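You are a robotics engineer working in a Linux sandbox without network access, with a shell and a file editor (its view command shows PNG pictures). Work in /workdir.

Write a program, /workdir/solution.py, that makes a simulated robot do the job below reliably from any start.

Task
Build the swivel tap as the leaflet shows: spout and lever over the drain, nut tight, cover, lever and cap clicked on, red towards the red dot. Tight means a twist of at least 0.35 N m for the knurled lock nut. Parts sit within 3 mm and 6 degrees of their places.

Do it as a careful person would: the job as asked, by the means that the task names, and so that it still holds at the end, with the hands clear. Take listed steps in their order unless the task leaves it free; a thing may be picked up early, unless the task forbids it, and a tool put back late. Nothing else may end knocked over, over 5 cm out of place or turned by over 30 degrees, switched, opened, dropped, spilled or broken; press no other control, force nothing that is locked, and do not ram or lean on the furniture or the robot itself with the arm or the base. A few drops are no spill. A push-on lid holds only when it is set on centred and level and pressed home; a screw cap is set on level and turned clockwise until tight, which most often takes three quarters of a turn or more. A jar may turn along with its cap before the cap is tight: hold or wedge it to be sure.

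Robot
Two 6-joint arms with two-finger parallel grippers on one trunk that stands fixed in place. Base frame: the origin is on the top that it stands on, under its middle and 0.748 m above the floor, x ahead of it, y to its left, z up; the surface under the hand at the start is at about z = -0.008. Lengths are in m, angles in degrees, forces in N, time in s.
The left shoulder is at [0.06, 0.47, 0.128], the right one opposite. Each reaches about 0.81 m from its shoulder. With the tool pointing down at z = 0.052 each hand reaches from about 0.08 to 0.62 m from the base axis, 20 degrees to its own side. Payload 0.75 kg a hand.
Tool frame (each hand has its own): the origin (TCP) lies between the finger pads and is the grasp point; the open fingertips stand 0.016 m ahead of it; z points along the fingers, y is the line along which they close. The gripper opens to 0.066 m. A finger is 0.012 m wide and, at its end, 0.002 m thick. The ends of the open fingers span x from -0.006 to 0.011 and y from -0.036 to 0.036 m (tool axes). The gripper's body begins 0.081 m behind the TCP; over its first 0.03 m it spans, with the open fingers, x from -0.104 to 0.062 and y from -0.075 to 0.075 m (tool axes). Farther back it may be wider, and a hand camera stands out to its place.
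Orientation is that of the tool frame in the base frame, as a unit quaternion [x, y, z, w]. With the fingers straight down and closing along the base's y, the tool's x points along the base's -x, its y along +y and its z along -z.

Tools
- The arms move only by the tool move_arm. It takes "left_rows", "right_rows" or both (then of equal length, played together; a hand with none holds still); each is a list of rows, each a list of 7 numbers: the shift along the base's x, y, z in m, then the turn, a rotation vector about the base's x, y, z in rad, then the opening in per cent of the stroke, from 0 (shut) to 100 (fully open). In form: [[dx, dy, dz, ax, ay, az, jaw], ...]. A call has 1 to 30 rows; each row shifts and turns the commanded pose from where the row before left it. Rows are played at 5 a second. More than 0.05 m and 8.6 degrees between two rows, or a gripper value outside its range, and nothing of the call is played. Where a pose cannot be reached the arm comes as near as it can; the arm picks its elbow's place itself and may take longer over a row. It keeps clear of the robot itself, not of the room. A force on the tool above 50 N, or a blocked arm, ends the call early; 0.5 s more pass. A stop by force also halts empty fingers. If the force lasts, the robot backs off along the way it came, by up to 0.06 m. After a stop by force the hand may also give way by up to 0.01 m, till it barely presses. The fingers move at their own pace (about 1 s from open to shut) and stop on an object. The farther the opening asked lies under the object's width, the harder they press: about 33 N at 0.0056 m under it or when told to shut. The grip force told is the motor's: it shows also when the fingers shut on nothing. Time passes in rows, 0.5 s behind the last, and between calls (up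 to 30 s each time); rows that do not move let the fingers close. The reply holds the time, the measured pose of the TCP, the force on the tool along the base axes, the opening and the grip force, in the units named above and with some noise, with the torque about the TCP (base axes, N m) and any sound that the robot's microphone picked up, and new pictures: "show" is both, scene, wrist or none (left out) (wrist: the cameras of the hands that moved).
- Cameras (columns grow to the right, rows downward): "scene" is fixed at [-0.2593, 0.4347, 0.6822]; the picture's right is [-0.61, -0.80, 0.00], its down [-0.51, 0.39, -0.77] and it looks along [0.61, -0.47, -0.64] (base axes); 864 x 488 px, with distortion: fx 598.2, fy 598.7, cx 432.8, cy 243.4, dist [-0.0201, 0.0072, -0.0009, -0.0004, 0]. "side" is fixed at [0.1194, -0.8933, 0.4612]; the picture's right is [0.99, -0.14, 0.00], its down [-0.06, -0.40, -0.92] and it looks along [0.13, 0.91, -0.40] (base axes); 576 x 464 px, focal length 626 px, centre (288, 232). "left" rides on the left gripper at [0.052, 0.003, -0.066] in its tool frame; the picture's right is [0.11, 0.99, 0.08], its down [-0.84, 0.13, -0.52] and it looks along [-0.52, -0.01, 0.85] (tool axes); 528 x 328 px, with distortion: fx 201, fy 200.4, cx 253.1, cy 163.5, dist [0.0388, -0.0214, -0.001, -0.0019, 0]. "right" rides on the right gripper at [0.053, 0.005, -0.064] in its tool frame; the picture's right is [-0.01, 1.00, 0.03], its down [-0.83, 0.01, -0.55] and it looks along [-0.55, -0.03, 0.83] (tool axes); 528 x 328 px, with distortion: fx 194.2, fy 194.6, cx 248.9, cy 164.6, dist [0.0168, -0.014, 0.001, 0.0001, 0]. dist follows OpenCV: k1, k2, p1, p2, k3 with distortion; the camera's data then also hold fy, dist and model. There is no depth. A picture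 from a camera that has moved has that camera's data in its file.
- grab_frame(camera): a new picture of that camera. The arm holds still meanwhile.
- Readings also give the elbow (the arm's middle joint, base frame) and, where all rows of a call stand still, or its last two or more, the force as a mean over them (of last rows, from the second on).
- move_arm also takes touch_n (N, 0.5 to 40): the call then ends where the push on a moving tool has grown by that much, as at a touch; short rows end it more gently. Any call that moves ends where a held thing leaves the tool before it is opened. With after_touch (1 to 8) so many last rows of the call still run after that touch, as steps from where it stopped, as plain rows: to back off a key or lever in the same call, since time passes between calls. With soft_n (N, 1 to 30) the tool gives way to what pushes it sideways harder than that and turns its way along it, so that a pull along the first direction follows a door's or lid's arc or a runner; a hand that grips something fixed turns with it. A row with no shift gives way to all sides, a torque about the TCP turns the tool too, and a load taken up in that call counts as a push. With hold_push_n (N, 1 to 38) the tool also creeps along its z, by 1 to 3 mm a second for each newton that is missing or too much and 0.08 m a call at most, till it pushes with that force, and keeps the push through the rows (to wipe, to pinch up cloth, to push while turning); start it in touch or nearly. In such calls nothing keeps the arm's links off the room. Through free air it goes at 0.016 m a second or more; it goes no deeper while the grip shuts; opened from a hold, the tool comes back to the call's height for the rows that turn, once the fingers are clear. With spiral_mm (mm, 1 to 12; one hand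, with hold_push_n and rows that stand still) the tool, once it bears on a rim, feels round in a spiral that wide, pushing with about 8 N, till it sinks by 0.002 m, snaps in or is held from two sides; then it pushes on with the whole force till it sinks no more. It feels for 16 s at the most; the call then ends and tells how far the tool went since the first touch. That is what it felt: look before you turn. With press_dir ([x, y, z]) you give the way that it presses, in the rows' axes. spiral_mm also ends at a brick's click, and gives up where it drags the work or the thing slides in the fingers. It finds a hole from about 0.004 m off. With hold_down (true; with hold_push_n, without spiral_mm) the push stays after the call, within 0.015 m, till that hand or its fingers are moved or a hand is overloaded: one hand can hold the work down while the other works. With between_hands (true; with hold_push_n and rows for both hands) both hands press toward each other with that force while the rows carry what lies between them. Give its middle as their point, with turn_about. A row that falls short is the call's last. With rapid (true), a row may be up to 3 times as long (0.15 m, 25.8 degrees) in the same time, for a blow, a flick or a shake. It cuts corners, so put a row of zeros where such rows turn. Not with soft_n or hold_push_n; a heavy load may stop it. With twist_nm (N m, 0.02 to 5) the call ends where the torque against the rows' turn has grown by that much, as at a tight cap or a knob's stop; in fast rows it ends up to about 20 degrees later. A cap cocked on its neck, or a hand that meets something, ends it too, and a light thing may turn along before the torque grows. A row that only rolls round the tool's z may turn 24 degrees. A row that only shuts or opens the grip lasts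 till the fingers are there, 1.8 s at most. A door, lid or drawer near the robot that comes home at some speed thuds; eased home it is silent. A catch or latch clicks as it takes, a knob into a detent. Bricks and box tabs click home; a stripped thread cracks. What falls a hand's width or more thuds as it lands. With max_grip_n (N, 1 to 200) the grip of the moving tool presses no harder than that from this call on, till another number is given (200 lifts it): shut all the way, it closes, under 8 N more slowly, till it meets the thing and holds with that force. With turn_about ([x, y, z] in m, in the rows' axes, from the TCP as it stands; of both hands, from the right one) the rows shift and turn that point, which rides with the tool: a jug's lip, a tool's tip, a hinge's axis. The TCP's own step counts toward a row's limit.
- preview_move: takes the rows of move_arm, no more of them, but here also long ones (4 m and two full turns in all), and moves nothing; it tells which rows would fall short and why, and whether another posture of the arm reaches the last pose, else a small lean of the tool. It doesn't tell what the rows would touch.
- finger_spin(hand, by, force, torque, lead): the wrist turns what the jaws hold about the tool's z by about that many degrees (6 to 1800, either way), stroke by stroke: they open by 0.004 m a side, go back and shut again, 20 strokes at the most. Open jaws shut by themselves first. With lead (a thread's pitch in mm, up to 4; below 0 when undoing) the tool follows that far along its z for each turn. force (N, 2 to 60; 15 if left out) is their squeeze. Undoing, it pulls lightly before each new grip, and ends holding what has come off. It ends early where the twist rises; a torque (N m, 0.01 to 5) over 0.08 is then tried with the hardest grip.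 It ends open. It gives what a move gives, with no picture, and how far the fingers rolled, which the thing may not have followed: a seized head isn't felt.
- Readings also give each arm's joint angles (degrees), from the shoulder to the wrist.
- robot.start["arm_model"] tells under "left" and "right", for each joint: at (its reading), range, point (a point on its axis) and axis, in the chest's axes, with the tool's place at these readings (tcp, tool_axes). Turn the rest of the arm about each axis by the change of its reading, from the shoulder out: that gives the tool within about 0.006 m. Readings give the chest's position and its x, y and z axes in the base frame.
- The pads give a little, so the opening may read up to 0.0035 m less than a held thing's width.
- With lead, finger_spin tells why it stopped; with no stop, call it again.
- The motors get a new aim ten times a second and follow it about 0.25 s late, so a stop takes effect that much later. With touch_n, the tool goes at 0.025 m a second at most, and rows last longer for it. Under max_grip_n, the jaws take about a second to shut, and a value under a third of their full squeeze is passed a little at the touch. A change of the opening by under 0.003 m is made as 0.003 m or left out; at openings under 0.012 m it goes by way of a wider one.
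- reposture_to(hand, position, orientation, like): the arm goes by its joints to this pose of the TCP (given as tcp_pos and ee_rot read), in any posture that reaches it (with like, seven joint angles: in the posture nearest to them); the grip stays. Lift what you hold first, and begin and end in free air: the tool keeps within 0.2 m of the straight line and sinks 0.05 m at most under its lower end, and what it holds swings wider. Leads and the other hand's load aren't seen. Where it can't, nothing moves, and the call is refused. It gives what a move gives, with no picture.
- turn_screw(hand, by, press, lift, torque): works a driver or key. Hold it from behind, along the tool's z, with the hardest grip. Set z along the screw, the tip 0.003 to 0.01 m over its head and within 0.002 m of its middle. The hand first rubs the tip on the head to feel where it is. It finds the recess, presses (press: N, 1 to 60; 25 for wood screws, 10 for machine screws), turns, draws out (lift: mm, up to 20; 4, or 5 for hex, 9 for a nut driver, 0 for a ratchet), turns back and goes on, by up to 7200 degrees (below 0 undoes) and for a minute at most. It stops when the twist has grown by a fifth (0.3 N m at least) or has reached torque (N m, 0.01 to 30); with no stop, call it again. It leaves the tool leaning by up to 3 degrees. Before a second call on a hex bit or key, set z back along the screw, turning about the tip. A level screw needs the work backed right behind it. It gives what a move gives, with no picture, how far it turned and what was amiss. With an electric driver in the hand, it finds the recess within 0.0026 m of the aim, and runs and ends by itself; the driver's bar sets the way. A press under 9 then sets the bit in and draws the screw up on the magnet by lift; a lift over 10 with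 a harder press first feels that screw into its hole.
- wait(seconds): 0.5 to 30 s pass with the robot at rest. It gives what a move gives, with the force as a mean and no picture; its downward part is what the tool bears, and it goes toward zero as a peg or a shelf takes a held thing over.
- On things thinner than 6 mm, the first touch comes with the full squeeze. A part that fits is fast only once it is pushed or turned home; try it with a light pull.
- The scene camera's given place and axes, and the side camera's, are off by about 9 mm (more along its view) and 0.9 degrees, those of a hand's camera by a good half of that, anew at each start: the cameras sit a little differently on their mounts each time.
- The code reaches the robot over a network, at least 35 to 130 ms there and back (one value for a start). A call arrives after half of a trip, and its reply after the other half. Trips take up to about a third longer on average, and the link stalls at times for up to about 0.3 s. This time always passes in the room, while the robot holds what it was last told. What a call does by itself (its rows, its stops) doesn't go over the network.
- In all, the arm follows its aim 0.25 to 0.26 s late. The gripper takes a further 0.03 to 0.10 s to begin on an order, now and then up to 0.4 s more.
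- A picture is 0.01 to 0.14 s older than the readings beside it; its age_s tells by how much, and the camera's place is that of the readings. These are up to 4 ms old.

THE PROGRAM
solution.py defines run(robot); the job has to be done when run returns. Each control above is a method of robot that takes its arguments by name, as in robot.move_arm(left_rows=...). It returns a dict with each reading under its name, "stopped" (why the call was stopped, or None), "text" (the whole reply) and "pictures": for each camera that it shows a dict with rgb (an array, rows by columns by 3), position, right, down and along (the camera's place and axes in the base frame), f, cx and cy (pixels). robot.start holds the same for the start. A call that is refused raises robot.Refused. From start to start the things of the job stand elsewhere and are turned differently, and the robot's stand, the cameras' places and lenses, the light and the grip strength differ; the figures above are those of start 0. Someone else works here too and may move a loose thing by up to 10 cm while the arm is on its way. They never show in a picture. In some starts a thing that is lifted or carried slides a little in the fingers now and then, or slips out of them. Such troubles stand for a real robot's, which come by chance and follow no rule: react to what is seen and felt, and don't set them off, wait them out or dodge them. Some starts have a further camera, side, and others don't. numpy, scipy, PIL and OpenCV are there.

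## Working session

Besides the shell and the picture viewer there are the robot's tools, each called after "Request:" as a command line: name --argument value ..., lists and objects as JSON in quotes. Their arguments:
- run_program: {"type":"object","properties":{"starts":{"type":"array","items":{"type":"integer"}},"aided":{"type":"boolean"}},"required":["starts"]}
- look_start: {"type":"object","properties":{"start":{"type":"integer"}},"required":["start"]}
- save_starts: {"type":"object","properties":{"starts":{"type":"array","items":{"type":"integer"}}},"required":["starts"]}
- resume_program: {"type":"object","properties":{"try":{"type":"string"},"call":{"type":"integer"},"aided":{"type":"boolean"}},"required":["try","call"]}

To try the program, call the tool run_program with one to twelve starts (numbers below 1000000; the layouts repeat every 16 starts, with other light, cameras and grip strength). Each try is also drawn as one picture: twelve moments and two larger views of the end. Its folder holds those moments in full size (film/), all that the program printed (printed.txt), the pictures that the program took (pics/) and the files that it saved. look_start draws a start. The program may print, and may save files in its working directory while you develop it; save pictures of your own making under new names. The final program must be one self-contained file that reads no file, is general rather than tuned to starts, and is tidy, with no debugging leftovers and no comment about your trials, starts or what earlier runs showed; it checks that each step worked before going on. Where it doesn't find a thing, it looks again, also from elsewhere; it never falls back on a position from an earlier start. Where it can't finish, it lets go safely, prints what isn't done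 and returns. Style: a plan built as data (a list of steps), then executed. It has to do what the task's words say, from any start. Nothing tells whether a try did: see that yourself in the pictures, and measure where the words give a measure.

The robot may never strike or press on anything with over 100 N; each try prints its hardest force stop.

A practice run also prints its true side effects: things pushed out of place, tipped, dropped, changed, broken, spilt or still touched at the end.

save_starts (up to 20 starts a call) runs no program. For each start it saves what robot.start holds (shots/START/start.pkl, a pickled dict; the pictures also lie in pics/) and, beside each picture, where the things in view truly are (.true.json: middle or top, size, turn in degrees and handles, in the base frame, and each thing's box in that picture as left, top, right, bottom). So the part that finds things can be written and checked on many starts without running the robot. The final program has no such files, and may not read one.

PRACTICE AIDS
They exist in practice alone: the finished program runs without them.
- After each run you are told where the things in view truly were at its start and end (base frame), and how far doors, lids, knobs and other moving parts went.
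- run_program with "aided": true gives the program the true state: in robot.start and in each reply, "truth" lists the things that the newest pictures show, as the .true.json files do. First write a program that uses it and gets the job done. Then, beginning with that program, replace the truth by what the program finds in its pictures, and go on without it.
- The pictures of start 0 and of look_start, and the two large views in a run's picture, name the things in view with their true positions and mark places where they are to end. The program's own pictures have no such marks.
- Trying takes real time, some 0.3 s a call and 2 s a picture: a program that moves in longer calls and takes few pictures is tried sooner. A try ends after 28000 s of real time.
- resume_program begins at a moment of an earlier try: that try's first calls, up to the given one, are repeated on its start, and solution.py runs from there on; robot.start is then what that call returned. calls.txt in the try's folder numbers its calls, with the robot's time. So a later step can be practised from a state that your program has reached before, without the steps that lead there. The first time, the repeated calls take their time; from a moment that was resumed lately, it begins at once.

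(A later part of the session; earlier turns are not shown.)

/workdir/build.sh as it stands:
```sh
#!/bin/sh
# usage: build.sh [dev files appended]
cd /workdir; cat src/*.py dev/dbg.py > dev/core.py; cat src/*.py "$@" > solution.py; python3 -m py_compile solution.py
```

```bash
cd /workdir && cat src/65_search.py src/70_grasps.py src/75_picking.py
```

```text
# ---------------------------------------------------------------- parts gone astray

SEARCH_VIEWS = [(-100, 0, 0, 0.27), (0, 0, 0, 0.27), (100, 0, 0, 0.27)]
CLOSE_VIEWS = [(90, 0, -25), (30, 25, 0), (0, 0, 0), (-90, 0, 25)]
SECOND_SURVEY = [(0.36, 0.42, -45), (0.42, 0.20, -60), (0.34, 0.08, -130), (0.20, 0.05, -40),
                 (0.22, 0.33, -150)]
PERCHES = [(22, 0), (22, 8), (0, 13)]  # tilts, and distances from the axis of the tap
TUMBLED = spread(3, 6)  # the freedom of a fit to a part that may lie in any way


def around(place, reach):
    return place[:2] - reach, place[:2] + reach


def unexplained(cell, views):
    """The views pooled, with the edges of known things masked out."""
    for view, thing in itertools.product(views, cell.things):
        for pixel in view.outline(thing, cell.things_but(thing))[1]:
            cv2.circle(view.mask, np.round(pixel).astype(int).tolist(), 2, 0, -1)
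    return Pool(views)


def sweeps(cell):
    """Views and their area: first of where a part was lost, then of the whole table."""
    if cell.lost_at is not None:
        place, cell.lost_at = cell.lost_at * [1, 1, 0], None
        arm = cell.nearer_hand(place)
        cell.park(cell.other(arm))
        yield cell.look_at(arm, place, SEARCH_VIEWS), around(place, 0.22)
    for stations in (SURVEY, SECOND_SURVEY):
        views = []
        for arm in cell.arms:
            cell.park(cell.other(arm))
            views += cell.look_over(arm, stations)
        yield views, WHOLE_TABLE


def plausibility(cell, part):
    """Parts mostly land on their feet on the bare table, and never inside one another."""
    core = part.world(np.vstack([core[:, :3] for core, _ in CORES[part.shape]]))
    if any(other.distance(core).min() < 0 for other in cell.loose):
        return 0
    tilt = lean(part.pose)
    steady = 1 + 0.04 * (tilt < 15 * DEG) - 0.25 * np.sin(2 * tilt) ** 2
    if length((part.position - cell.plate.position)[:2]) < 20 * MM:
        return 0.9 * steady ** 0.5 * (cell.clearance(core) > -1.5 * MM)
    over_plate = cell.plate.distance(core * [1, 1, 0] + cell.plate.position * UP) < 3 * MM
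    clutter = (over_plate | (cell.table.distance(core) < 10 * MM)).mean()
    clutter += (cell.table.distance(core) < 3 * MM).mean()
    levels = [cell.level, cell.plate.position[2]][:1 + over_plate.any()]
    afloat = np.abs(part.skin()[:, 2].min() - levels).min()
    return steady * (1 - 0.3 * clutter) / (1 + (afloat / (20 * MM)) ** 2)


def perches(cell, part):
    """Ways in which the part may sit on the tap: straight, cocked or beside its middle."""
    top = cell.plate.local(UP * cell.top)[2]
    poses = [cell.on_axis(height) for height in np.arange(top + 2, 30, -6)]
    for yaw, (tilt, aside), depth in itertools.product(YAWS[::3], PERCHES, (2, 9)):
        way = about_z(yaw)
        cocked = frame(way[:, 0] * aside * MM, turn(way[:, 1] * tilt * DEG))
        poses.append(cell.on_axis(top - depth) @ cocked)
    return [part.at(pose) for pose in poses]


def sightings(cell, shape, views, area, seeds=()):
    """Fits of a part in any posture on the table, the plate or the tap, as (merit, part)."""
    if not views:
        return []
    pool, chart = unexplained(cell, views), Chart(*area, 2 * MM)
    part, levels = Thing(shape, frame(), cell.plate.unit), [cell.level, cell.plate.position[2]]
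    points = chart.points(levels[1] + 4 * MM)
    allowed = (cell.table.distance(points) > -20 * MM) & (cell.clearance(points[..., None, :]) > 0)
    seeds = [*seeds, *rough_poses(pool, part, chart, levels, allowed)]
    if length(chart.places - cell.plate.position[:2]).min() < 30 * MM:
        seeds += perches(cell, part)
    fits = [fit_fallen(pool, seed, TUMBLED, cell.things) for seed in seeds]
    for level in levels:
        _, seed = best_of(pool.candidates(shape, chart, level, part.unit, cell.things + cell.stand))
        fits += [fit_fallen(pool, seed, SLIDING, cell.things)] if seed else []
    return sorted(((merit * plausibility(cell, laid), laid) for merit, laid in fits),
                  key=lambda each: -each[0])


def settled(cell, part):
    """The part, upright and resting on the table or the plate if it is nearly so."""
    if lean(part.pose) * np.ptp(part.shape.skin()[:, 0]) < 7:
        part = part.at(frame(part.position, about_z(heading(part.pose))))
    for level in (cell.level, cell.plate.position[2]):
        if part.skin()[:, 2].min() < level + 5 * MM:
            return part.resting(level)
    return part


def locate(cell, shape):
    """A loose part of that shape. What has gone astray is sought nearby, then everywhere."""
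    for part in cell.loose:
        if part.shape is shape:
            return part
    tried, close_fits = [], []
    on_tap = Thing(shape, cell.plate.pose, cell.plate.unit).resting(cell.top - 10 * MM)
    for enough, (views, area) in zip((0.33, 0.3, 0.26), sweeps(cell)):
        guesses = [*sightings(cell, shape, views, area)[:8], (0.35, on_tap)]
        for merit, guess in sorted(guesses, key=lambda each: -each[0]):
            if merit < 0.22 or any(length(guess.middle - place) < 40 * MM for place in tried):
                continue
            tried.append(guess.middle)
            trace("guess", float(merit), guess.middle, float(lean(guess.pose) / DEG))
            arm, size = cell.nearer_arm(guess.middle), length(guess.skin() - guess.middle).max()
            cell.park(cell.other(arm))
            ways = [(*way, 0.15 + size / 2) for way in CLOSE_VIEWS]
            close = cell.look_at(arm, guess.middle, ways)
            trace("dump", cell, shape, "close", guess.middle, close)
            close_fits += sightings(cell, shape, close, around(guess.middle, 0.05 + size), [guess])
            merit, part = best_of(close_fits)
            trace("close", float(merit), part and part.position, part and float(lean(part.pose) / DEG), part and truth_of(part))
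            if merit > 0.4:
                break
        merit, part = best_of(close_fits)
        if merit > enough:
            cell.loose.insert(0, settled(cell, part))
            return cell.loose[0]
    raise Trouble(f"the {shape.name} is not to be seen on the table")


# ---------------------------------------------------------------- choosing grasps

YAWS = np.arange(24) * 15 * DEG
PITCHES = np.arange(-4, 5) * 10 * DEG
PAD = np.array([3.0, 0.0, 16.0]) * MM  # the middle of the fingertips in the tool frame
RELAY_COST = 6.0
UNGRIPPED = {SPOUT: Tube(31, 0, 40), LEVER: LEVER.solids[-1]}  # what the open fingers keep off


def hold_on(part, yaw, pitch):
    """The tool's pose in the frame of a part that it holds."""
    axes = about_z(yaw) @ about_y(pitch) @ DOWN
    tips = np.array([-part.shape.grip.out, 0, part.shape.grip.tips]) * part.unit
    return frame(tips + UP * 5 * MM * abs(np.sin(pitch)) - axes @ PAD, axes)


def opening_for(width):
    return min(width + 16 * MM, STROKE)


def grasp_costs(cell, arm, part, lift, but=()):
    """For each yaw and pitch, how ill it suits to hold part where it is and lift higher."""
    tools = [part.pose @ hold_on(part, *grasp) for grasp in itertools.product(YAWS, PITCHES)]
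    rooms = np.array([min(arm.room(tool), arm.room(raised(tool, lift))) for tool in tools])
    costs = np.full(len(tools), np.inf)
    aslant = np.repeat(np.abs(np.sin(YAWS)) > 0.1, len(PITCHES)) & (part.shape.grip.out > 0)
    within = np.flatnonzero((rooms > 2 * DEG) & ~aslant)
    if len(within):
        skin = hand_skin(opening_for(part.shape.grip.width * part.unit))
        points = np.array([to_world(tools[index], skin) for index in within])
        gaps = np.minimum(cell.clearance(points, but), cell.clearance(points + UP * lift, but))
        gaps = np.minimum(gaps, points[:, skin[:, 2] < -0.05, 2].min(1) - cell.table.level)
        if part.shape in UNGRIPPED:
            own = UNGRIPPED[part.shape].distance(part.local(points))
            gaps = np.minimum(gaps, own.min(1) * part.unit)
        crowding = (20 * MM - cell.table.distance(points).min(1)).clip(0) / (15 * MM)
        costs[within] = np.where(gaps > 1 * MM, (8 * MM / gaps.clip(MM)) ** 2, np.inf) + crowding
        costs[within] += 6 * DEG / rooms[within]
    for mishap, index in itertools.product(arm.mishaps, within):
        costs[index] += 5 * np.exp(-length(gap(mishap, tools[index]) / spread(70, 40)) ** 2)
    return costs.reshape(len(YAWS), -1) + (PITCHES / np.where(PITCHES > 0, 13 * DEG, 18 * DEG)) ** 2


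@dataclass
class Leg:
    """One carry by one arm: the hold and its width at the pick, and the part's pose at the end."""
    cost: float
    arm: Arm
    hold: np.ndarray
    width: float
    goal: np.ndarray


def best_leg(arm, part, goal, picking, placing):
    """The cheapest grasp by both tables. A round part may arrive turned in any way."""
    total = picking + (placing if part.shape.keyed else placing.min(0))
    row, column = np.unravel_index(total.argmin(), total.shape)
    if not part.shape.keyed:
        goal = swung(goal, YAWS[placing[:, column].argmin()] - YAWS[row])
    hold = hold_on(part, YAWS[row], PITCHES[column])
    return Leg(total[row, column], arm, hold, part.shape.grip.width * part.unit, goal)


def bare_spots(cell, part, anchors):
    """A few roomy places on the table that are near all the anchors."""
    spots = cell.table.spots
    gaps = np.minimum(cell.clearance(spots[:, None] + UP * 5 * MM, [part]), 0.09)
    merit = 2 * gaps - np.max([length(spots - anchor) for anchor in anchors], 0)
    merit[gaps < 45 * MM] = -np.inf
    for _ in range(6):
        if np.isfinite(merit.max()):
            spot = spots[merit.argmax()]
            merit[length(spots - spot) < 45 * MM] = -np.inf
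            yield spot


def next_leg(cell, part, seat, lift, toll):
    """The carry to the seat, or else to a place on the table from which the seat is reached.

    Setting the part down on the way costs that toll. Gives the leg and whether it ends at the seat.
    """
    rise = part.shape.height * part.unit + 25 * MM
    picking = {arm: grasp_costs(cell, arm, part, rise, [part]) for arm in cell.arms}
    placing = {arm: grasp_costs(cell, arm, part.at(seat), lift, [part, *cell.built[-1:]])
               for arm in cell.arms}
    direct = min((best_leg(arm, part, seat, picking[arm], placing[arm]) for arm in cell.arms),
                 key=lambda leg: leg.cost)
    best, least = direct, direct.cost
    floor = sum(min(costs.min() for costs in end.values()) for end in (picking, placing))
    spots = bare_spots(cell, part, [arm.shoulder for arm in cell.arms])
    for spot, yaw in itertools.product(spots, YAWS[::2] if part.shape.keyed else [0]):
        moved = part.at(frame(spot, about_z(yaw)))
        room = min(cell.clearance(moved.skin(), [part]), cell.table.distance(moved.skin()).min())
        if room < 15 * MM or least < floor + toll + 1:
            continue
        there = {arm: grasp_costs(cell, arm, moved, rise, [part]) for arm in cell.arms}
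        onward = min(best_leg(arm, part, seat, there[arm], placing[arm]).cost for arm in cell.arms)
        for arm in cell.arms:
            leg = best_leg(arm, part, moved.pose, picking[arm], there[arm])
            if leg.cost + onward + toll < least:
                best, least = leg, leg.cost + onward + toll
    if not np.isfinite(least):
        cell.mislay(part)
        raise Trouble(f"no arm can bring the {part.shape.name} from where it lies")
    return best, best is direct


# ---------------------------------------------------------------- picking and placing

WIDE = (8, 6, 4, 2.5, 1.5)
STANDING = spread((3, 3, 1), (0.05, 0.05, 4))  # the freedom of a fit to an upright part
HELD = spread((0.8, 0.5, 2), 0.1)  # the freedom of a part that sits firm between the fingers
SLIPPED = spread((4, 0.5, 4), (0.2, 8, 0.2))


def along_sight(view, part, rise):
    """The part's pose, moved along the line of sight until it is higher by rise."""
    sight = part.world(UP * 0.8 * part.shape.height) - view.eye
    return frame(sight * rise / sight[2]) @ part.pose


def measure(cell, view, part):
    """Refines where a resting part is. Upright, its height is known better than it is seen."""
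    others = cell.things_but(part)
    freedom = STANDING if part.upright else spread((3, 3, 1), (0.5, 0.5, 3))
    fit = fit_edges([view], part, freedom, WIDE, others, frame(part.position))
    if part.shape is CAP and part.upright:
        fit = fit_edges([view], turned_to_red(view, fit.thing), freedom, WIDE[2:], others)
    trace("measure", part, fit)
    if fit.share < (0.37 if part.upright else 0.3):
        cell.mislay(part)
        raise Trouble(f"the {part.shape.name} is not where it was seen")
    part.pose = along_sight(view, fit.thing, (part.middle - fit.thing.middle)[2])


def by_colour(view, cap, way, play):
    """The cap, moved that way until its red and blue top is where the view shows it.

    It stays where the view shows no such top, or shows it within play.
    """
    disc = cap.world(np.vstack([arc(radius, 8.7, pitch=2)[:, :3] for radius in (2, 4.5, 7)]))
    shifts = np.arange(-64, 65) * 0.25 * MM
    rgb = view.sample(view.project(disc + np.outer(shifts, way / length(way))[:, None]))
    purple = (rgb @ [1, -2, 1] / (rgb.sum(-1) + 60)).mean(1)
    peaks = 24 + np.flatnonzero(purple[24:-24] > np.maximum(purple[:-48], purple[48:]) + 0.018)
    shift = shifts[peaks[purple[peaks].argmax()]] if len(peaks) else 0
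    trace("colour", float(shift / MM), len(peaks))
    return cap.at(frame(way / length(way) * shift * (abs(shift) > play)) @ cap.pose)


def check_load(cell, arm, own_view, *side_views):
    """Refines how the held part sits, allowing for a slip where the pictures call for one."""
    if arm.width < 0.6 * arm.load.shape.grip.width * arm.load.unit:
        raise Trouble(f"the {arm.load.shape.name} is not between the fingers")
    held, others, swell = arm.held, [*cell.things, arm.fingers], arm.load.shape.swell
    pivot = arm.tool @ frame(PAD * [1, 1, 0.8])
    views = [own_view, *side_views]
    if held.shape is CAP:
        views, held = [own_view], by_colour(own_view, held, own_view.pose[:3, 1], 3.2 * MM)

    def fitted(pose, freedom):
        thing = fit_edges(views, held.at(pose), freedom, WIDE, others, pivot, swell).thing
        twist = 5 * held.shape.keyed
        if held.shape is CAP:
            thing, twist = turned_to_red(own_view, thing), 0
        return fit_edges(views, thing, spread(0.3, (0, 0, twist)), WIDE[2:], others, swell=swell)

    fit = fitted(held.pose, HELD)
    own = fit_edges([own_view], held, HELD, WIDE, others, pivot, swell)
    trace("  own", held, own)
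    if own.share < 0.6 or fit.share < 0.45:
        slips = [pivot @ frame((0, 0, slide), about_y(swing * DEG)) @ inverse(pivot) @ held.pose
                 for slide in (0, 5 * MM) for swing in (0, -10, 10, -22, 22)]
        slipped = max((fitted(pose, SLIPPED) for pose in slips), key=lambda fit: fit.share)
        trace("  firm", held, fit)
        fit = slipped if slipped.share > fit.share + 0.12 else fit
    trace("load", held, fit, arm)
    if fit.share < 0.35:
        raise Trouble(f"the {arm.load.shape.name} does not sit well between the fingers")
    if held.shape is CAP and side_views:
        fit.thing = by_colour(*side_views, fit.thing, fit.thing.middle - own_view.eye, 0.9 * MM)
    arm.load.pose = inverse(arm.tool) @ fit.thing.pose


def feel_table(arm, expected):
    """Lowers the fingertips lightly onto the table. Gives how far over that pose they stop."""
    for _ in range(6):
        before = gap(expected, arm.tool)[2]
        arm.guide([raised(expected, before - depth * MM) for depth in (1, 2, 2.5)], frame(), -UP)
        trace("feel", gap(expected, arm.tool), arm)
        if before - gap(expected, arm.tool)[2] < 0.7 * MM:
            break
    return (to_world(arm.tool, PAD) - to_world(expected, PAD))[2]


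def pick(cell, part, leg):
    arm = leg.arm
    top = part.skin()[:, 2].max()
    above = top - to_world(part.pose @ leg.hold, PAD)[2] + 6 * MM
    cell.park(cell.other(arm))
    cell.travel(arm, raised(part.pose @ leg.hold, above + 24 * MM))
    measure(cell, arm.look(), part)
    arm.jaw = 100 * opening_for(leg.width) / STROKE
    arm.move(raised(part.pose @ leg.hold, above))
    measure(cell, view := arm.look(), part)
    goal, tips = part.pose @ leg.hold, part.shape.grip.tips * part.unit
    arm.settle(raised(goal, above), spread((1.5, 1.5, 3), 1.5))
    arm.move(raised(goal, 1.5 * MM), 6 * MM)
    if part.upright and part.position[2] + tips < cell.level + 9 * MM:
        rise = feel_table(arm, raised(goal, -tips))
        trace("felt", part, float(rise / MM))
        if rise < 5.5 * MM:
            part.pose = along_sight(view, part, rise)
            goal = part.pose @ leg.hold
            arm.move(raised(goal, 1.5 * MM))
    arm.settle(goal, spread((1, 1, 0.7), 1))
    if gap(goal, arm.tool)[2] > 4.5 * MM:
        raise Trouble(f"the fingers do not get down beside the {part.shape.name}")
    arm.set_jaw(0)
    trace("closed", gap(goal, arm.tool), arm)
    arm.load = part.at(inverse(arm.tool) @ part.pose)
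    arm.load.pose[1, 3] += to_local(leg.hold, [0, 0, 0])[1] - arm.load.position[1]
    cell.loose.remove(part)
    arm.rise(25 * MM)
    if arm.width < 0.6 * leg.width:
        raise Trouble(f"the fingers have missed the {part.shape.name}")


def let_go(arm, rise):
    """Opens the fingers and draws them up. Gives the part as it was left."""
    part, arm.load = arm.held, None
    arm.set_jaw(opening_for(arm.width))
    arm.rise(rise)
    arm.jaw = 100.0
    return part


def lower(cell, arm, goal):
    """Carries the held part to that pose on the table, give or take a turn about its axis."""
    cell.travel(arm, raised(goal, 25 * MM) @ inverse(arm.load.pose))
    before = arm.load.pose
    with suppress(Trouble):
        check_load(cell, arm, arm.look())
    goal = swung(goal, heading(inverse(before) @ arm.load.pose))
    arm.move(raised(goal, 5 * MM) @ inverse(arm.load.pose), 6 * MM)
    if arm.force[2] < 10:
        arm.guide([raised(goal, height * MM) for height in (3, 1, 0, -1)], arm.load.pose, -UP)
    arm.ease()
    return goal


def put_down(cell, arm, goal):
    goal = lower(cell, arm, goal)
    cell.loose.insert(0, let_go(arm, 50 * MM).at(goal))
```

```bash
cd /workdir && cat src/80_handling.py src/82_click.py src/85_nut.py src/90_plan.py; cat dev/h.py dev/dbg.py
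```

```text
# ---------------------------------------------------------------- fitting parts to the tap

HOVER = 12 * MM
PUSH_LIMIT = 37.0
# how much of the tilt is used, and how far outward and sideways of the axis the part is aimed
APPROACHES = [(1, 0, 0), (0, 0, 0), (1, 0, 1), (1, 0, -1), (0, 1, 0), (0, -1, 0)]


@dataclass
class Fitting:
    """Where a part goes, in nominal millimetres over the plate.

    Its mouth, that far over its underside, has to pass a rim of that radius, which is negative
    where the part goes inside it. With push newtons on it, it is home, unless it has to snap
    over the last millimetres. It may be tilted and twisted that far to get it on.
    """
    shape: Shape
    seat: float
    rim: float
    radius: float
    mouth: float = 0.0
    push: float = 5.0
    snap: float = 0.0
    tilt: float = 8 * DEG
    twist: float = 13 * DEG

    @property
    def travel(self):
        """The way from the rim down to the seat."""
        return self.rim - self.mouth - self.seat


def watch_from_aside(cell, arm, target):
    """Brings the idle hand's camera to where it sees the work of arm from the side."""
    watcher, busy, posts = cell.other(arm), to_world(arm.tool, arm.skin()), []
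    for swing, outward, distance in itertools.product(
            range(-40, 41, 20), (48, 38, 28), (0.18, 0.21, 0.25, 0.30)):
        facing = watcher.bearing(target) @ about_z(swing * DEG)
        axes = facing @ about_y(-outward * DEG) @ DOWN
        eye = target - facing @ about_y(25 * DEG)[:, 0] * distance
        goal = frame(eye - axes @ watcher.mount[:3, 3], axes)
        points = to_world(goal, watcher.skin())
        if (watcher.room(goal) > 0 and cell.clearance(points) > 30 * MM
                and cell.table.distance(points).min() > 0
                and length(points[:, None] - busy).min() > 45 * MM):
            behind_finger = (facing[:, 0] @ arm.tool[:3, 1]) ** 4
            cost = distance + 0.05 * behind_finger + abs(swing) * 3e-4 - outward * 1e-4
            posts.append((cost, goal))
    trace("posts", len(posts), min([p[0] for p in posts], default=0))
    if posts:
        cell.travel(watcher, min(posts, key=lambda post: post[0])[1])


def inspect(cell, arm):
    check_load(cell, arm, *(sight_tap(cell, each.look()) for each in (arm, cell.other(arm))))


def thread_on(arm, fitting, seat, approach):
    """Puts the held part over its rim: low edge first, drawn against the wall, then levelled.

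    Tells whether it has begun to go on.
    """
    unit, radius = arm.load.unit, abs(fitting.radius) * arm.load.unit
    mouth = arm.load.pose @ frame(UP * fitting.mouth * unit)
    outward, sideways, _ = arm.bearing(seat[:3, 3]).T
    rim = (seat[:3, 3] + UP * (fitting.rim - fitting.seat) * unit
           + (approach[1] * outward + approach[2] * sideways) * MM)
    tilt = fitting.tilt * approach[0]
    dip = radius * tilt
    toward_wall = outward * np.sign(fitting.radius * tilt)
    drawing = toward_wall * (3.5 if fitting.radius > 0 else 1.5)

    def pose(tilted, away, height):
        place = rim - away * toward_wall * min(2.5 * MM, 0.25 * radius) + UP * height
        return frame(place, turn(-sideways * tilt * tilted) @ seat[:3, :3])

    start, shares = pose(1, 1, dip + 2.5 * MM), np.linspace(0, 1, 8)[1:]
    arm.move(start @ inverse(mouth), 5 * MM)
    arm.settle(start, spread((*[0.4 + 35 * radius] * 2, 1.5), 1), mouth)
    trace("over", gap(frame(rim, seat[:3, :3]), arm.tool @ mouth), arm)
    arm.guide([between(start, pose(1, 1, -1 * MM), share) for share in shares], mouth, -0.5 * UP)
    trace("touch", gap(frame(rim, seat[:3, :3]), arm.tool @ mouth), arm)
    arm.guide([pose(1, 1 - 1.5 * share, -1.5 * MM) for share in shares], mouth,
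              np.outer(shares, drawing) - UP)
    trace("slid", gap(frame(rim, seat[:3, :3]), arm.tool @ mouth), arm)
    arm.guide([pose(1 - share, -0.5, -1.5 * MM - dip * share) for share in shares], mouth,
              drawing - 2 * UP)
    trace("level", gap(frame(rim, seat[:3, :3]), arm.tool @ mouth), arm)
    arm.guide([pose(0, 0, -1.5 * MM - dip - 2 * MM * share) for share in shares[::2]], mouth,
              -2 * UP)
    trace("in", gap(frame(rim, seat[:3, :3]), arm.tool @ mouth), arm)
    miss = (arm.tool @ mouth)[:3, 3] - rim
    return miss[2] < (-0.5 if length(miss[:2]) < 1.3 * MM else -2.2) * MM


def work_down(arm, fitting, seat):
    """Leads the held part down its guide, wiggling and pushing harder where it catches."""
    def height():
        return gap(seat, arm.held.pose)[2] - fitting.snap * MM

    push, stalls, trim = 1.5, 0, np.zeros(3)
    for _ in range(45):
        before, axis = height(), frame(trim) @ seat
        near = before < 2 * MM
        aim = max(before - 5 * MM, min(before, 0) - 1 * MM)
        if stalls and not near or stalls == 1 and fitting.shape is not RING:
            swings = np.sin(np.arange(1, 17) * np.pi / 4)[:, None] * min(1 + 0.3 * push, 4)
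            ways = [about_z(stalls + row // 8 * np.pi / 2)[0] for row in range(16)]
            widest = 0 if near and fitting.snap else min(3 * DEG * stalls, fitting.twist)
            twists = widest * np.sin(np.arange(1, 17) * np.pi / 8)
            poses = [swung(raised(axis, before - (1 + row / 8) * MM), twist)
                     for row, twist in enumerate(twists)]
            arm.guide(poses, arm.load.pose, swings * ways - push * UP)
        else:
            arm.guide([raised(axis, level) for level in np.linspace(before, aim, 4)[1:]],
                      arm.load.pose, -push * UP)
        trace("down", float(push), stalls, gap(seat, arm.held.pose), arm, trim.round(4))
        stray = gap(seat, arm.held.pose)[:3] * [1, 1, 0]
        trim = (0.9 * trim - 0.7 * (stray - stray.clip(-MM, MM))).clip(-6 * MM, 6 * MM)
        stalls = stalls + 1 if before - height() < 1.2 * MM else 0
        limit = max(fitting.push, 12) if height() > 3 * MM else (
            PUSH_LIMIT if fitting.snap else fitting.push)
        on_rim = gap(seat, arm.held.pose)[2] > (fitting.travel - 2) * arm.load.unit
        if (arm.snapped or height() < -4 * MM or on_rim and stalls > 3
                or push >= limit and stalls > (0 if near else 7)):
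            break
        push = np.clip(push + (3 if stalls else 0.5 * (height() - aim) / MM), 1, limit)
    arm.guide([arm.held.pose] * 4, arm.load.pose, np.outer(np.linspace(push, 2, 5)[1:], -UP))


def draw_off(arm, seat, height):
    """Pulls the held part back up its guide to that height over the seat."""
    for pull in range(0, 29, 4):
        now = gap(seat, arm.held.pose)[2]
        if now > height - 2 * MM:
            arm.lead = arm.lead.clip(-FRICTION, FRICTION)
            return
        levels = np.linspace(now, height, int((height - now) / (4 * MM)) + 4)[1:]
        arm.guide([raised(seat, level) for level in levels], arm.load.pose, pull * UP)
    raise Trouble(f"the {arm.load.shape.name} is stuck short of its seat")


def fetch(cell, shape, seat):
    """Picks the part up in a hold that suits its seat, setting it down on the way if need be."""
    for toll in RELAY_COST * np.arange(1, 7):
        part = locate(cell, shape)
        if not part.upright:
            stand_up(cell, part)
            continue
        leg, direct = next_leg(cell, part, seat, cell.top + HOVER - seat[2, 3], toll)
        trace("==", part, leg.arm.name, leg.cost, direct, float(np.arcsin(leg.hold[2, 0]) / DEG))
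        pick(cell, part, leg)
        check_load(cell, leg.arm, leg.arm.look())
        if direct:
            return leg.arm, leg.goal
        put_down(cell, leg.arm, leg.goal)
    raise Trouble(f"the {shape.name} does not come to lie well for the tap")


def sight_seat(cell, arm, part):
    """The fit of a part on the tap to what both hands' cameras see."""
    views = [sight_tap(cell, each.look()) for each in cell.arms]
    sight_spout(cell, views)
    others = [arm.fingers, *cell.things_but(part)]
    fit = fit_edges(views, part, spread((1, 1, 3), (0, 0, 5 * part.shape.keyed)), WIDE, others)
    trace("SEAT", part, fit)
    return fit


def lead_home(cell, arm, fitting, seat):
    """Brings the held part from over the tap down to its seat, in as many ways as it takes."""
    for approach in APPROACHES:
        inspect(cell, arm)
        if arm.load.local(PAD)[2] > 0.7 * fitting.shape.height:
            raise Trouble(f"the {fitting.shape.name} has slid to the very tips of the fingers")
        entered = thread_on(arm, fitting, seat, approach)
        for _ in range(2 if entered else 0):
            with suppress(Blocked):
                work_down(arm, fitting, seat)
            if arm.snapped:
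                return
            inspect(cell, arm)
            *aside, rest = gap(seat, arm.held.pose)[:3] / arm.load.unit
            trace("home?", gap(seat, arm.held.pose), arm.snapped)
            beside = length(aside) > abs(fitting.radius)
            if rest < 2.2 + fitting.snap and not beside:
                return
            if rest > fitting.travel - 2 or beside:
                break
        draw_off(arm, seat, (fitting.travel + 8) * cell.plate.unit)
    raise Trouble(f"the {fitting.shape.name} does not go onto its seat")


def put_on(cell, fitting):
    """Fetches a part, brings it to its seat, lets go and looks whether it has stayed there."""
    seat = cell.on_axis(fitting.seat)
    if fitting.shape is CAP and cell.red_side < 0:
        seat = swung(seat, np.pi)
    if abs(cell.swing) > 12 * DEG:
        swing_spout(cell)
    arm, seat = fetch(cell, fitting.shape, seat)
    hover = raised(seat, cell.top + HOVER - seat[2, 3])
    cell.travel(arm, arm.within_reach(hover @ inverse(arm.load.pose)))
    watch_from_aside(cell, arm, cell.on_axis(fitting.rim)[:3, 3])
    arm.snapped = cell.other(arm).snapped = False
    lead_home(cell, arm, fitting, seat)
    part = arm.held.at(seat)
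    cell.built.append(part)
    let_go(arm, cell.top + HOVER - to_world(arm.tool, PAD)[2])
    if sight_seat(cell, arm, part).share < 0.3 and not arm.snapped:
        cell.built.remove(part)
        cell.lost_at = part.position
        raise Trouble(f"the {part.shape.name} has not stayed on its seat")


# ---------------------------------------------------------------- clicking parts home

# how far outward and sideways of the axis the fingertips are set
PRESS_SPOTS = [(0, 0), (0, 0), (2.5, 0), (-2.5, 0), (0, 2), (0, -2)]


def upright_over(arm, place):
    """The tool with its fingertips at place, as upright as the arm gets it there."""
    tool = arm.within_reach(frame(place, hand_axes(arm, place, 0)) @ frame(-PAD))
    return frame(place, tool[:3, :3]) @ frame(-PAD)


def sight_top(cell, arm, part, depth):
    """Fits the topmost part from above, its height free by depth, and centres the arm on it."""
    view = sight_tap(cell, arm.look())
    sight_spout(cell, [view])
    others = cell.things_but(part)
    fit = fit_edges([view], part, spread((2, 2, depth), 0), WIDE, others, swell=part.shape.swell)
    trace("top", part, fit, float(cell.plate.local(fit.thing.position)[2]))
    if fit.share > 0.4:
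        arm.shift = arm.shift - (fit.thing.position - part.position) * [1, 1, 0]
    return replace(fit, thing=turned_to_red(view, fit.thing)) if part.shape is CAP else fit


def press_on(cell, arm, part, spot):
    """Presses on the top of a part with the fingertips, on either side of what sticks out of it."""
    place = part.world(UP * (part.shape.height - 6 * (part.shape is LEVER)))
    axes = upright_over(arm, place + UP * 8 * MM)[:3, :3]
    lower_corner = (axes[:, 2] * [1, 1, 0] * 25 * MM).clip(-3 * MM, 3 * MM)
    touch = frame(place + lower_corner + arm.bearing(place) @ (*spot, 0) * MM, axes)
    arm.set_jaw(part.shape.grip.width * part.unit - 26 * MM)
    arm.move(raised(touch, 8 * MM) @ frame(-PAD), 6 * MM)
    arm.settle(raised(touch, 8 * MM), spread((0.9, 0.9, 3.5), 1), frame(PAD))
    arm.guide([raised(touch, height * MM) for height in (6, 4, 2, 1, 0, -1)], frame(PAD), -2 * UP)
    with suppress(Blocked):
        for push in np.linspace(8, PUSH_LIMIT + 3, 6):
            here = raised(touch, to_world(arm.tool, PAD)[2] - touch[2, 3])
            arm.guide([here] * 3, frame(PAD), -push * UP)
            trace("press", float(push), gap(touch, arm.tool @ frame(PAD)), arm)
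    arm.ease()
    arm.rise(cell.top + HOVER - to_world(arm.tool, PAD)[2])
    arm.set_jaw(STROKE)


def click_home(cell, fitting):
    """Presses the part until it snaps. One that has turned or come off is put on anew."""
    for tries, spot in enumerate(PRESS_SPOTS):
        if cell.built[-1].shape is not fitting.shape:
            put_on(cell, fitting)
        part, arm = cell.built[-1], cell.nearer_arm(cell.plate.position)
        cell.park(cell.other(arm))
        cell.travel(arm, upright_over(arm, part.world(UP * (part.shape.height + 15))))
        fit = sight_top(cell, arm, part, 0.2)
        twist = heading(inverse(part.pose) @ fit.thing.pose)
        trace("twist", float(twist / DEG), cell.snapped)
        if fit.share < 0.3 and not cell.snapped:
            cell.lost_at = cell.built.pop().position
        elif abs(twist) > min(3.2 + tries + 2 * cell.snapped, 5.2) * DEG and tries < 4:
            cell.loose.append(cell.built.pop().at(swung(part.pose, twist)))
        elif cell.snapped and tries:
            return
        else:
            press_on(cell, arm, part, spot)
    if part in cell.built:
        watch_from_aside(cell, arm, part.middle)
        proud = (sight_seat(cell, arm, part).thing.position - part.position)[2]
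        if cell.snapped or proud < fitting.snap * MM / 2:
            return
    raise Trouble(f"the {part.shape.name} does not click home")


# ---------------------------------------------------------------- the lock nut

TIGHT = 0.39  # N m over the running twist
LAST_TWIST = 0.62  # N m as the wrist reads it, its own friction included
PITCH = 1.5
TIGHT_SEAT = 96.6
WOUND_BACK = JOINT_LOW[5] + 8 * DEG


def over_nut(arm, nut, tips):
    """The upright tool on the nut's axis, its wrist wound back, its fingertips at that height."""
    tool = arm.within_reach(frame(nut.world(UP * tips) + UP * PAD[2], DOWN))
    axes = tool[:3, :3] @ about_z(WOUND_BACK - arm.joints_for(tool)[5])
    return frame(nut.world(UP * tips), axes) @ frame(-PAD)


def sight_nut(cell, arm, nut):
    """Looks from above how far down the nut is."""
    cell.travel(arm, over_nut(arm, nut, 42))
    fit = sight_top(cell, arm, nut, 3)
    if fit.share < 0.4:
        raise Trouble("the lock nut is not seen on its thread")
    nut.pose = raised(nut.pose, (fit.thing.position - nut.position)[2])


def grip_nut(arm, nut):
    """Closes the fingers on the nut. Gives the pose of the fingertips."""
    grip = over_nut(arm, nut, 2)
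    arm.follow(arm.sweep(arm.joints, np.r_[arm.joints[:5], WOUND_BACK], 30 * MM))
    arm.move(grip, 6 * MM)
    arm.settle(grip, spread(0.9, 0.7))
    arm.set_jaw(0)
    trace("shut", gap(grip, arm.tool), arm)
    if abs(arm.width - 0.98 * nut.shape.grip.width * nut.unit) > 3.5 * MM:
        raise Trouble("the fingers do not close on the lock nut")
    return grip @ frame(PAD)


def run_down(arm, nut):
    """Turns the nut by one stroke of the wrist. Tells whether the twist rose to tight."""
    tips, angles, tight = grip_nut(arm, nut), np.arange(1, 30) * 7.8 * DEG, False
    lead = PITCH * nut.unit / (2 * np.pi)
    try:
        arm.guide([raised(swung(tips, angle), -lead * angle) for angle in angles],
                  frame(PAD), -2 * UP, twist_nm=TIGHT)
    except Blocked as stop:
        tight = "torque grew" in str(stop)
        if not tight:
            raise
    trace("turn", round((arm.joints[5] - WOUND_BACK) / DEG), tight, arm.torque, gap(tips, arm.tool @ frame(PAD))[:3].round(4), arm)
    nut.pose = raised(nut.pose, -lead * (arm.joints[5] - WOUND_BACK))
    arm.ease()
    arm.set_jaw(STROKE)
    return tight


def last_twist(arm, nut):
    """Twists the nut in small steps, as the wrist springs back a little after a stop."""
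    tips = grip_nut(arm, nut)
    for angle in np.arange(2, 15, 2) * DEG:
        arm.guide([swung(tips, angle)] * 2, frame(PAD), -2 * UP)
        trace("twist", arm.torque, gap(tips, arm.tool @ frame(PAD)), arm)
        if arm.torque[2] > LAST_TWIST:
            break
    arm.ease()
    arm.set_jaw(STROKE)


def tighten(cell, fitting):
    """Turns the nut until it is tight and is seen to be down."""
    nut, arm = cell.built[-1], cell.nearer_arm(cell.plate.position)
    cell.park(cell.other(arm))
    sight_nut(cell, arm, nut)
    if not any(run_down(arm, nut) for _ in range(8)):
        raise Trouble("the lock nut does not get tight")
    last_twist(arm, nut)
    by_turns = nut.position
    sight_nut(cell, arm, nut)
    if cell.plate.local((by_turns + nut.position) / 2)[2] > TIGHT_SEAT + 2.6:
        raise Trouble("the lock nut binds short of its seat")
    nut.pose = cell.on_axis(TIGHT_SEAT)


# ---------------------------------------------------------------- the plan

LOWER_RING = Fitting(RING, seat=36, rim=102.5, radius=20)
SWIVEL = Fitting(SPOUT, seat=44, rim=102.5, radius=20)
UPPER_RING = Fitting(RING, seat=84, rim=102.5, radius=20)
VALVE = Fitting(CARTRIDGE, seat=74, rim=102.5, radius=-15, push=17)
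LOCK = Fitting(NUT, seat=100.5, rim=119.6, radius=10.7, mouth=12.2, push=3)
DOME = Fitting(COVER, seat=92, rim=111.3, radius=23, snap=1.5)
HANDLE = Fitting(LEVER, seat=119.8, rim=134, radius=4.5, snap=1.2, tilt=0)
INDEX = Fitting(CAP, seat=143.2, rim=151, radius=4, snap=2.2, tilt=0, twist=0)

PLAN = [
    ("find the plate and the parts", Cell.survey),
    ("slide the first ring onto the body", put_on, LOWER_RING),
    ("slide the spout on, over the drain", put_on, SWIVEL),
    ("slide the second ring on", put_on, UPPER_RING),
    ("set the cartridge in, its lug in the notch", put_on, VALVE),
    ("set the lock nut on its thread", put_on, LOCK),
    ("tighten the lock nut", tighten, LOCK),
    ("swing the spout over the drain", swing_spout),
    ("set the cover on", put_on, DOME),
    ("click the cover home", click_home, DOME),
    ("set the lever on, over the drain", put_on, HANDLE),
    ("click the lever home", click_home, HANDLE),
    ("set the cap on, red towards the red dot", put_on, INDEX),
    ("click the cap home", click_home, INDEX),
    ("see that the spout is still over the drain", swing_spout),
    ("take the hands clear", Cell.clear),
]
ATTEMPTS = 6


def set_aside(cell, arm):
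    """Stands the held part on a bare place of the table, where it is to be looked at afresh."""
    part, choices = arm.held, []
    stance = least_tilt(part, PINCHES[part.shape][0], inverse(arm.load.pose))
    for spot, yaw in itertools.product(cell.table.spots[::7], YAWS[::2]):
        goal = frame(spot, about_z(yaw)) @ stance
        tool = goal @ inverse(arm.load.pose)
        if min(arm.room(tool), arm.room(raised(tool, 50 * MM))) > 8 * DEG:
            points = to_world(tool, arm.skin())
            room = min(cell.clearance(points), cell.table.distance(points).min() + 30 * MM, 50 * MM)
            away = length(gap(arm.tool, tool) * [1, 1, 0, 0, 0, 0.02])
            choices.append((8 * room - away, goal))
    if not choices:
        raise Trouble(f"there is no place to set the {part.shape.name} down")
    lower(cell, arm, max(choices, key=lambda choice: choice[0])[1])
    cell.lost_at = let_go(arm, 50 * MM).middle


def recover(cell):
    """Empties the hands and lifts them clear."""
    for arm in cell.arms:
        arm.mishaps.append(arm.tool)
        with suppress(Trouble):
            arm.ease()
            cell.back_away(arm)
            if arm.load and arm.width > 5 * MM:
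                cell.park(cell.other(arm))
                set_aside(cell, arm)
        if arm.load:
            cell.lost_at, arm.load = arm.held.position, None
        with suppress(Trouble):
            arm.set_jaw(STROKE)
            arm.rise(max(0.19 - arm.tool[2, 3], 0))


def carry_out(cell, name, step, *arguments):
    """Tries one step of the plan until it has worked. Tells whether it has."""
    for _ in range(ATTEMPTS):
        try:
            step(cell, *arguments)
            print(f"Done: {name}.")
            return True
        except Trouble as trouble:
            print(f"Trouble with the step '{name}': {trouble}.")
            recover(cell)
    return False


def run(robot):
    cell = Cell(robot)
    for index, step in enumerate(PLAN):
        if not carry_out(cell, *step):
            with suppress(Trouble):
                cell.clear()
            print("Not done:", "; ".join(name for name, *_ in PLAN[index:-1]))
            return
import traceback, builtins
LOG=open('log.txt','w')
def print(*a): builtins.print(*a,file=LOG,flush=True)
def say(*a): print(*a); builtins.print(*a)
Arm.gentle=False
def dump(cell,name,*more):
    _P(open(name,'wb')).dump((cell,more,REC.count(),list(REC.start['pictures'])))
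_trace=trace
def trace(*a):
    if a[0]=='dump': dump(a[1],f'drop_{REC.count()}.pkl',*a[2:],None)
    else: _trace(*a)
def truly(c,out=print):
    REC.grab_frame(camera='scene'); u=c.plate.unit; o=[]
    for t in REC.truth:
        if t['name'] in SHAPES:
            P=true_pose(t,u); l=c.plate.local(P[:3,3])
            if length(l[:2])<30: o.append((l[2],f"{t['name'].split()[-1]} z{l[2]:.1f}"+(f" a{wrap(heading(P)-heading(c.plate.pose))/DEG:.0f}" if SHAPES[t['name']].keyed else '')+(f" t{t['tilt']}" if t['tilt'] else '')))
    out('   TRUE',', '.join(s for _,s in sorted(o)))
def run(robot):
    r=Rec(robot); t0=time.time(); c=None
    try:
        if STATE: c,(i0,)=restore(); i0=FIRST or i0; after(c)
        else: c=Cell(r); i0=0
        for i,(name,do,*f) in list(enumerate(PLAN))[i0:LAST]:
            if i: checkpoint(c,i)
            for k in range(ATTEMPTS):
                try: do(c,*f); print('DONE',name,r.count(),round(time.time()-t0)); truly(c); break
                except Trouble as e: say('TROUBLE',r.count(),str(e)[:70]); recover(c)
            else: say('GAVE UP',name); c.clear(); break
            if not i: print('plate',c.plate.position,c.plate.unit,c.red_side,len(c.loose))
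    except Exception: say(traceback.format_exc()[-500:])
    finally: r.save()
    say('calls',r.count(),'t',round(time.time()-t0))
    if c and c.plate: truly(c,say)
LAST=99; FIRST=0

def after(c): pass
def lost(c,shape,where=None):
    for a in c.arms: a.take_in(REC.start); a.lead=np.zeros(6); a.load=None; a.jaw=100.0
    for p in [p for p in c.loose if p.shape is shape][:1]: c.loose.remove(p)
    c.lost_at=c.plate.position if where is None else np.array(where)
import pickle, time, os
np.set_printoptions(precision=4,suppress=True,linewidth=200)
REC=None
class Rec:
    """records every call"""
    def __init__(s,robot):
        global REC; REC=s
        s._r=robot; s.start=robot.start; s.Refused=robot.Refused; s.log=[('start',{},robot.start)]; s.truth=robot.start.get('truth') or []; s.n0=0
    def __getattr__(s,n):
        def f(**k):
            assert len(s.log)<1400,'too many calls'
            r=getattr(s._r,n)(**k); s.log.append((n,k,r))
            if r.get('truth'): s.truth=r['truth']
            e=' | '.join(l for l in r['text'].split('\n') if not l.startswith(('left_','right_','chest','time_s','taken')) and 'joints allow' not in l and 'mean' not in l and 'stops so far' not in l)
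            if e: print(f'   [{s.count()}]>>',e[:400])
            return r
        return f
    def count(s): return s.n0+len(s.log)-1
    def save(s): pickle.dump(s.log,open('rec.pkl','wb'))
OFFS={'chrome spout':54.2,'tap lever':31.6,'tap cartridge':1.8}
def true_pose(t,unit):
    R=about_z((t['yaw']+90)*DEG); p=np.array(t['centre'])+R[:,0]*OFFS.get(t['name'],0)*unit; p[2]=t['foot_top_z'][0]
    return frame(p,R)
SHAPES={'slide ring':RING,'chrome spout':SPOUT,'tap cartridge':CARTRIDGE,'knurled lock nut':NUT,'dome cover':COVER,'tap lever':LEVER,'index cap':CAP}
def true_things(truth,unit): return [Thing(SHAPES[t['name']],true_pose(t,unit),unit) for t in truth if t['name'] in SHAPES]
def six(g): return '[%.1f %.1f %.1f | %.1f %.1f %.1f]'%tuple(g/spread(1,1))
def truth_of(thing):
    L=[t for t in (REC.truth if REC else []) if SHAPES.get(t['name']) is thing.shape]
    if not L: return ''
    t=min(L,key=lambda t:length(true_pose(t,thing.unit)[:3,3]-thing.position)); P=true_pose(t,thing.unit)
    return 'true-est %s yaw %.0f tilt %s'%(np.round((P[:3,3]-thing.position)/MM),wrap(heading(P)-heading(thing.pose))/DEG*thing.shape.keyed,t['tilt'])
def trace(*a):
    o=[]
    for i,x in enumerate(a):
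        if isinstance(x,Fit): o.append(f'{six(gap(a[i-1].pose,x.thing.pose))} {x.share:.2f}/{x.shown} lean {lean(x.thing.pose)/DEG:.1f} {truth_of(x.thing)}')
        elif isinstance(x,Thing): o.append(x.shape.name)
        elif isinstance(x,Arm): o.append(f'{x.name[0]} w{x.width*1000:.1f} g{x.squeeze:.0f} F{np.round(x.force)}')
        elif isinstance(x,np.ndarray) and x.shape==(6,): o.append(six(x))
        elif isinstance(x,float): o.append('%.3g'%x)
        else: o.append(str(x))
    print(f'[{REC.count() if REC else 0}]',*o)
class _P(pickle.Pickler):
    def persistent_id(s,o):
        if isinstance(o,Rec): return 'REC'
        if isinstance(o,(Shape,type)):
            for k,v in globals().items():
                if v is o and (isinstance(o,Shape) or o.__module__==Shape.__module__): return k
class _U(pickle.Unpickler):
    def persistent_load(s,k): return globals()[k]
def checkpoint(cell,*more,quiet=False):
    _P(open(f'cp_{REC.count()}.pkl','wb')).dump((cell,more,REC.count(),list(REC.start['pictures'])))
    print('checkpoint',REC.count(),more[0])
def restore():
    import base64,io,zlib
    cell,more,REC.n0,names=_U(io.BytesIO(zlib.decompress(base64.b64decode(STATE)))).load(); REC.start=dict(REC.start,pictures=dict.fromkeys(names)); return cell,more
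STATE=None
```

```bash
cd /workdir && ./build.sh dev/dbg.py dev/h.py && tail -3 solution.py
```

```text
    for a in c.arms: a.take_in(REC.start); a.lead=np.zeros(6); a.load=None; a.jaw=100.0
    for p in [p for p in c.loose if p.shape is shape][:1]: c.loose.remove(p)
    c.lost_at=c.plate.position if where is None else np.array(where)
```

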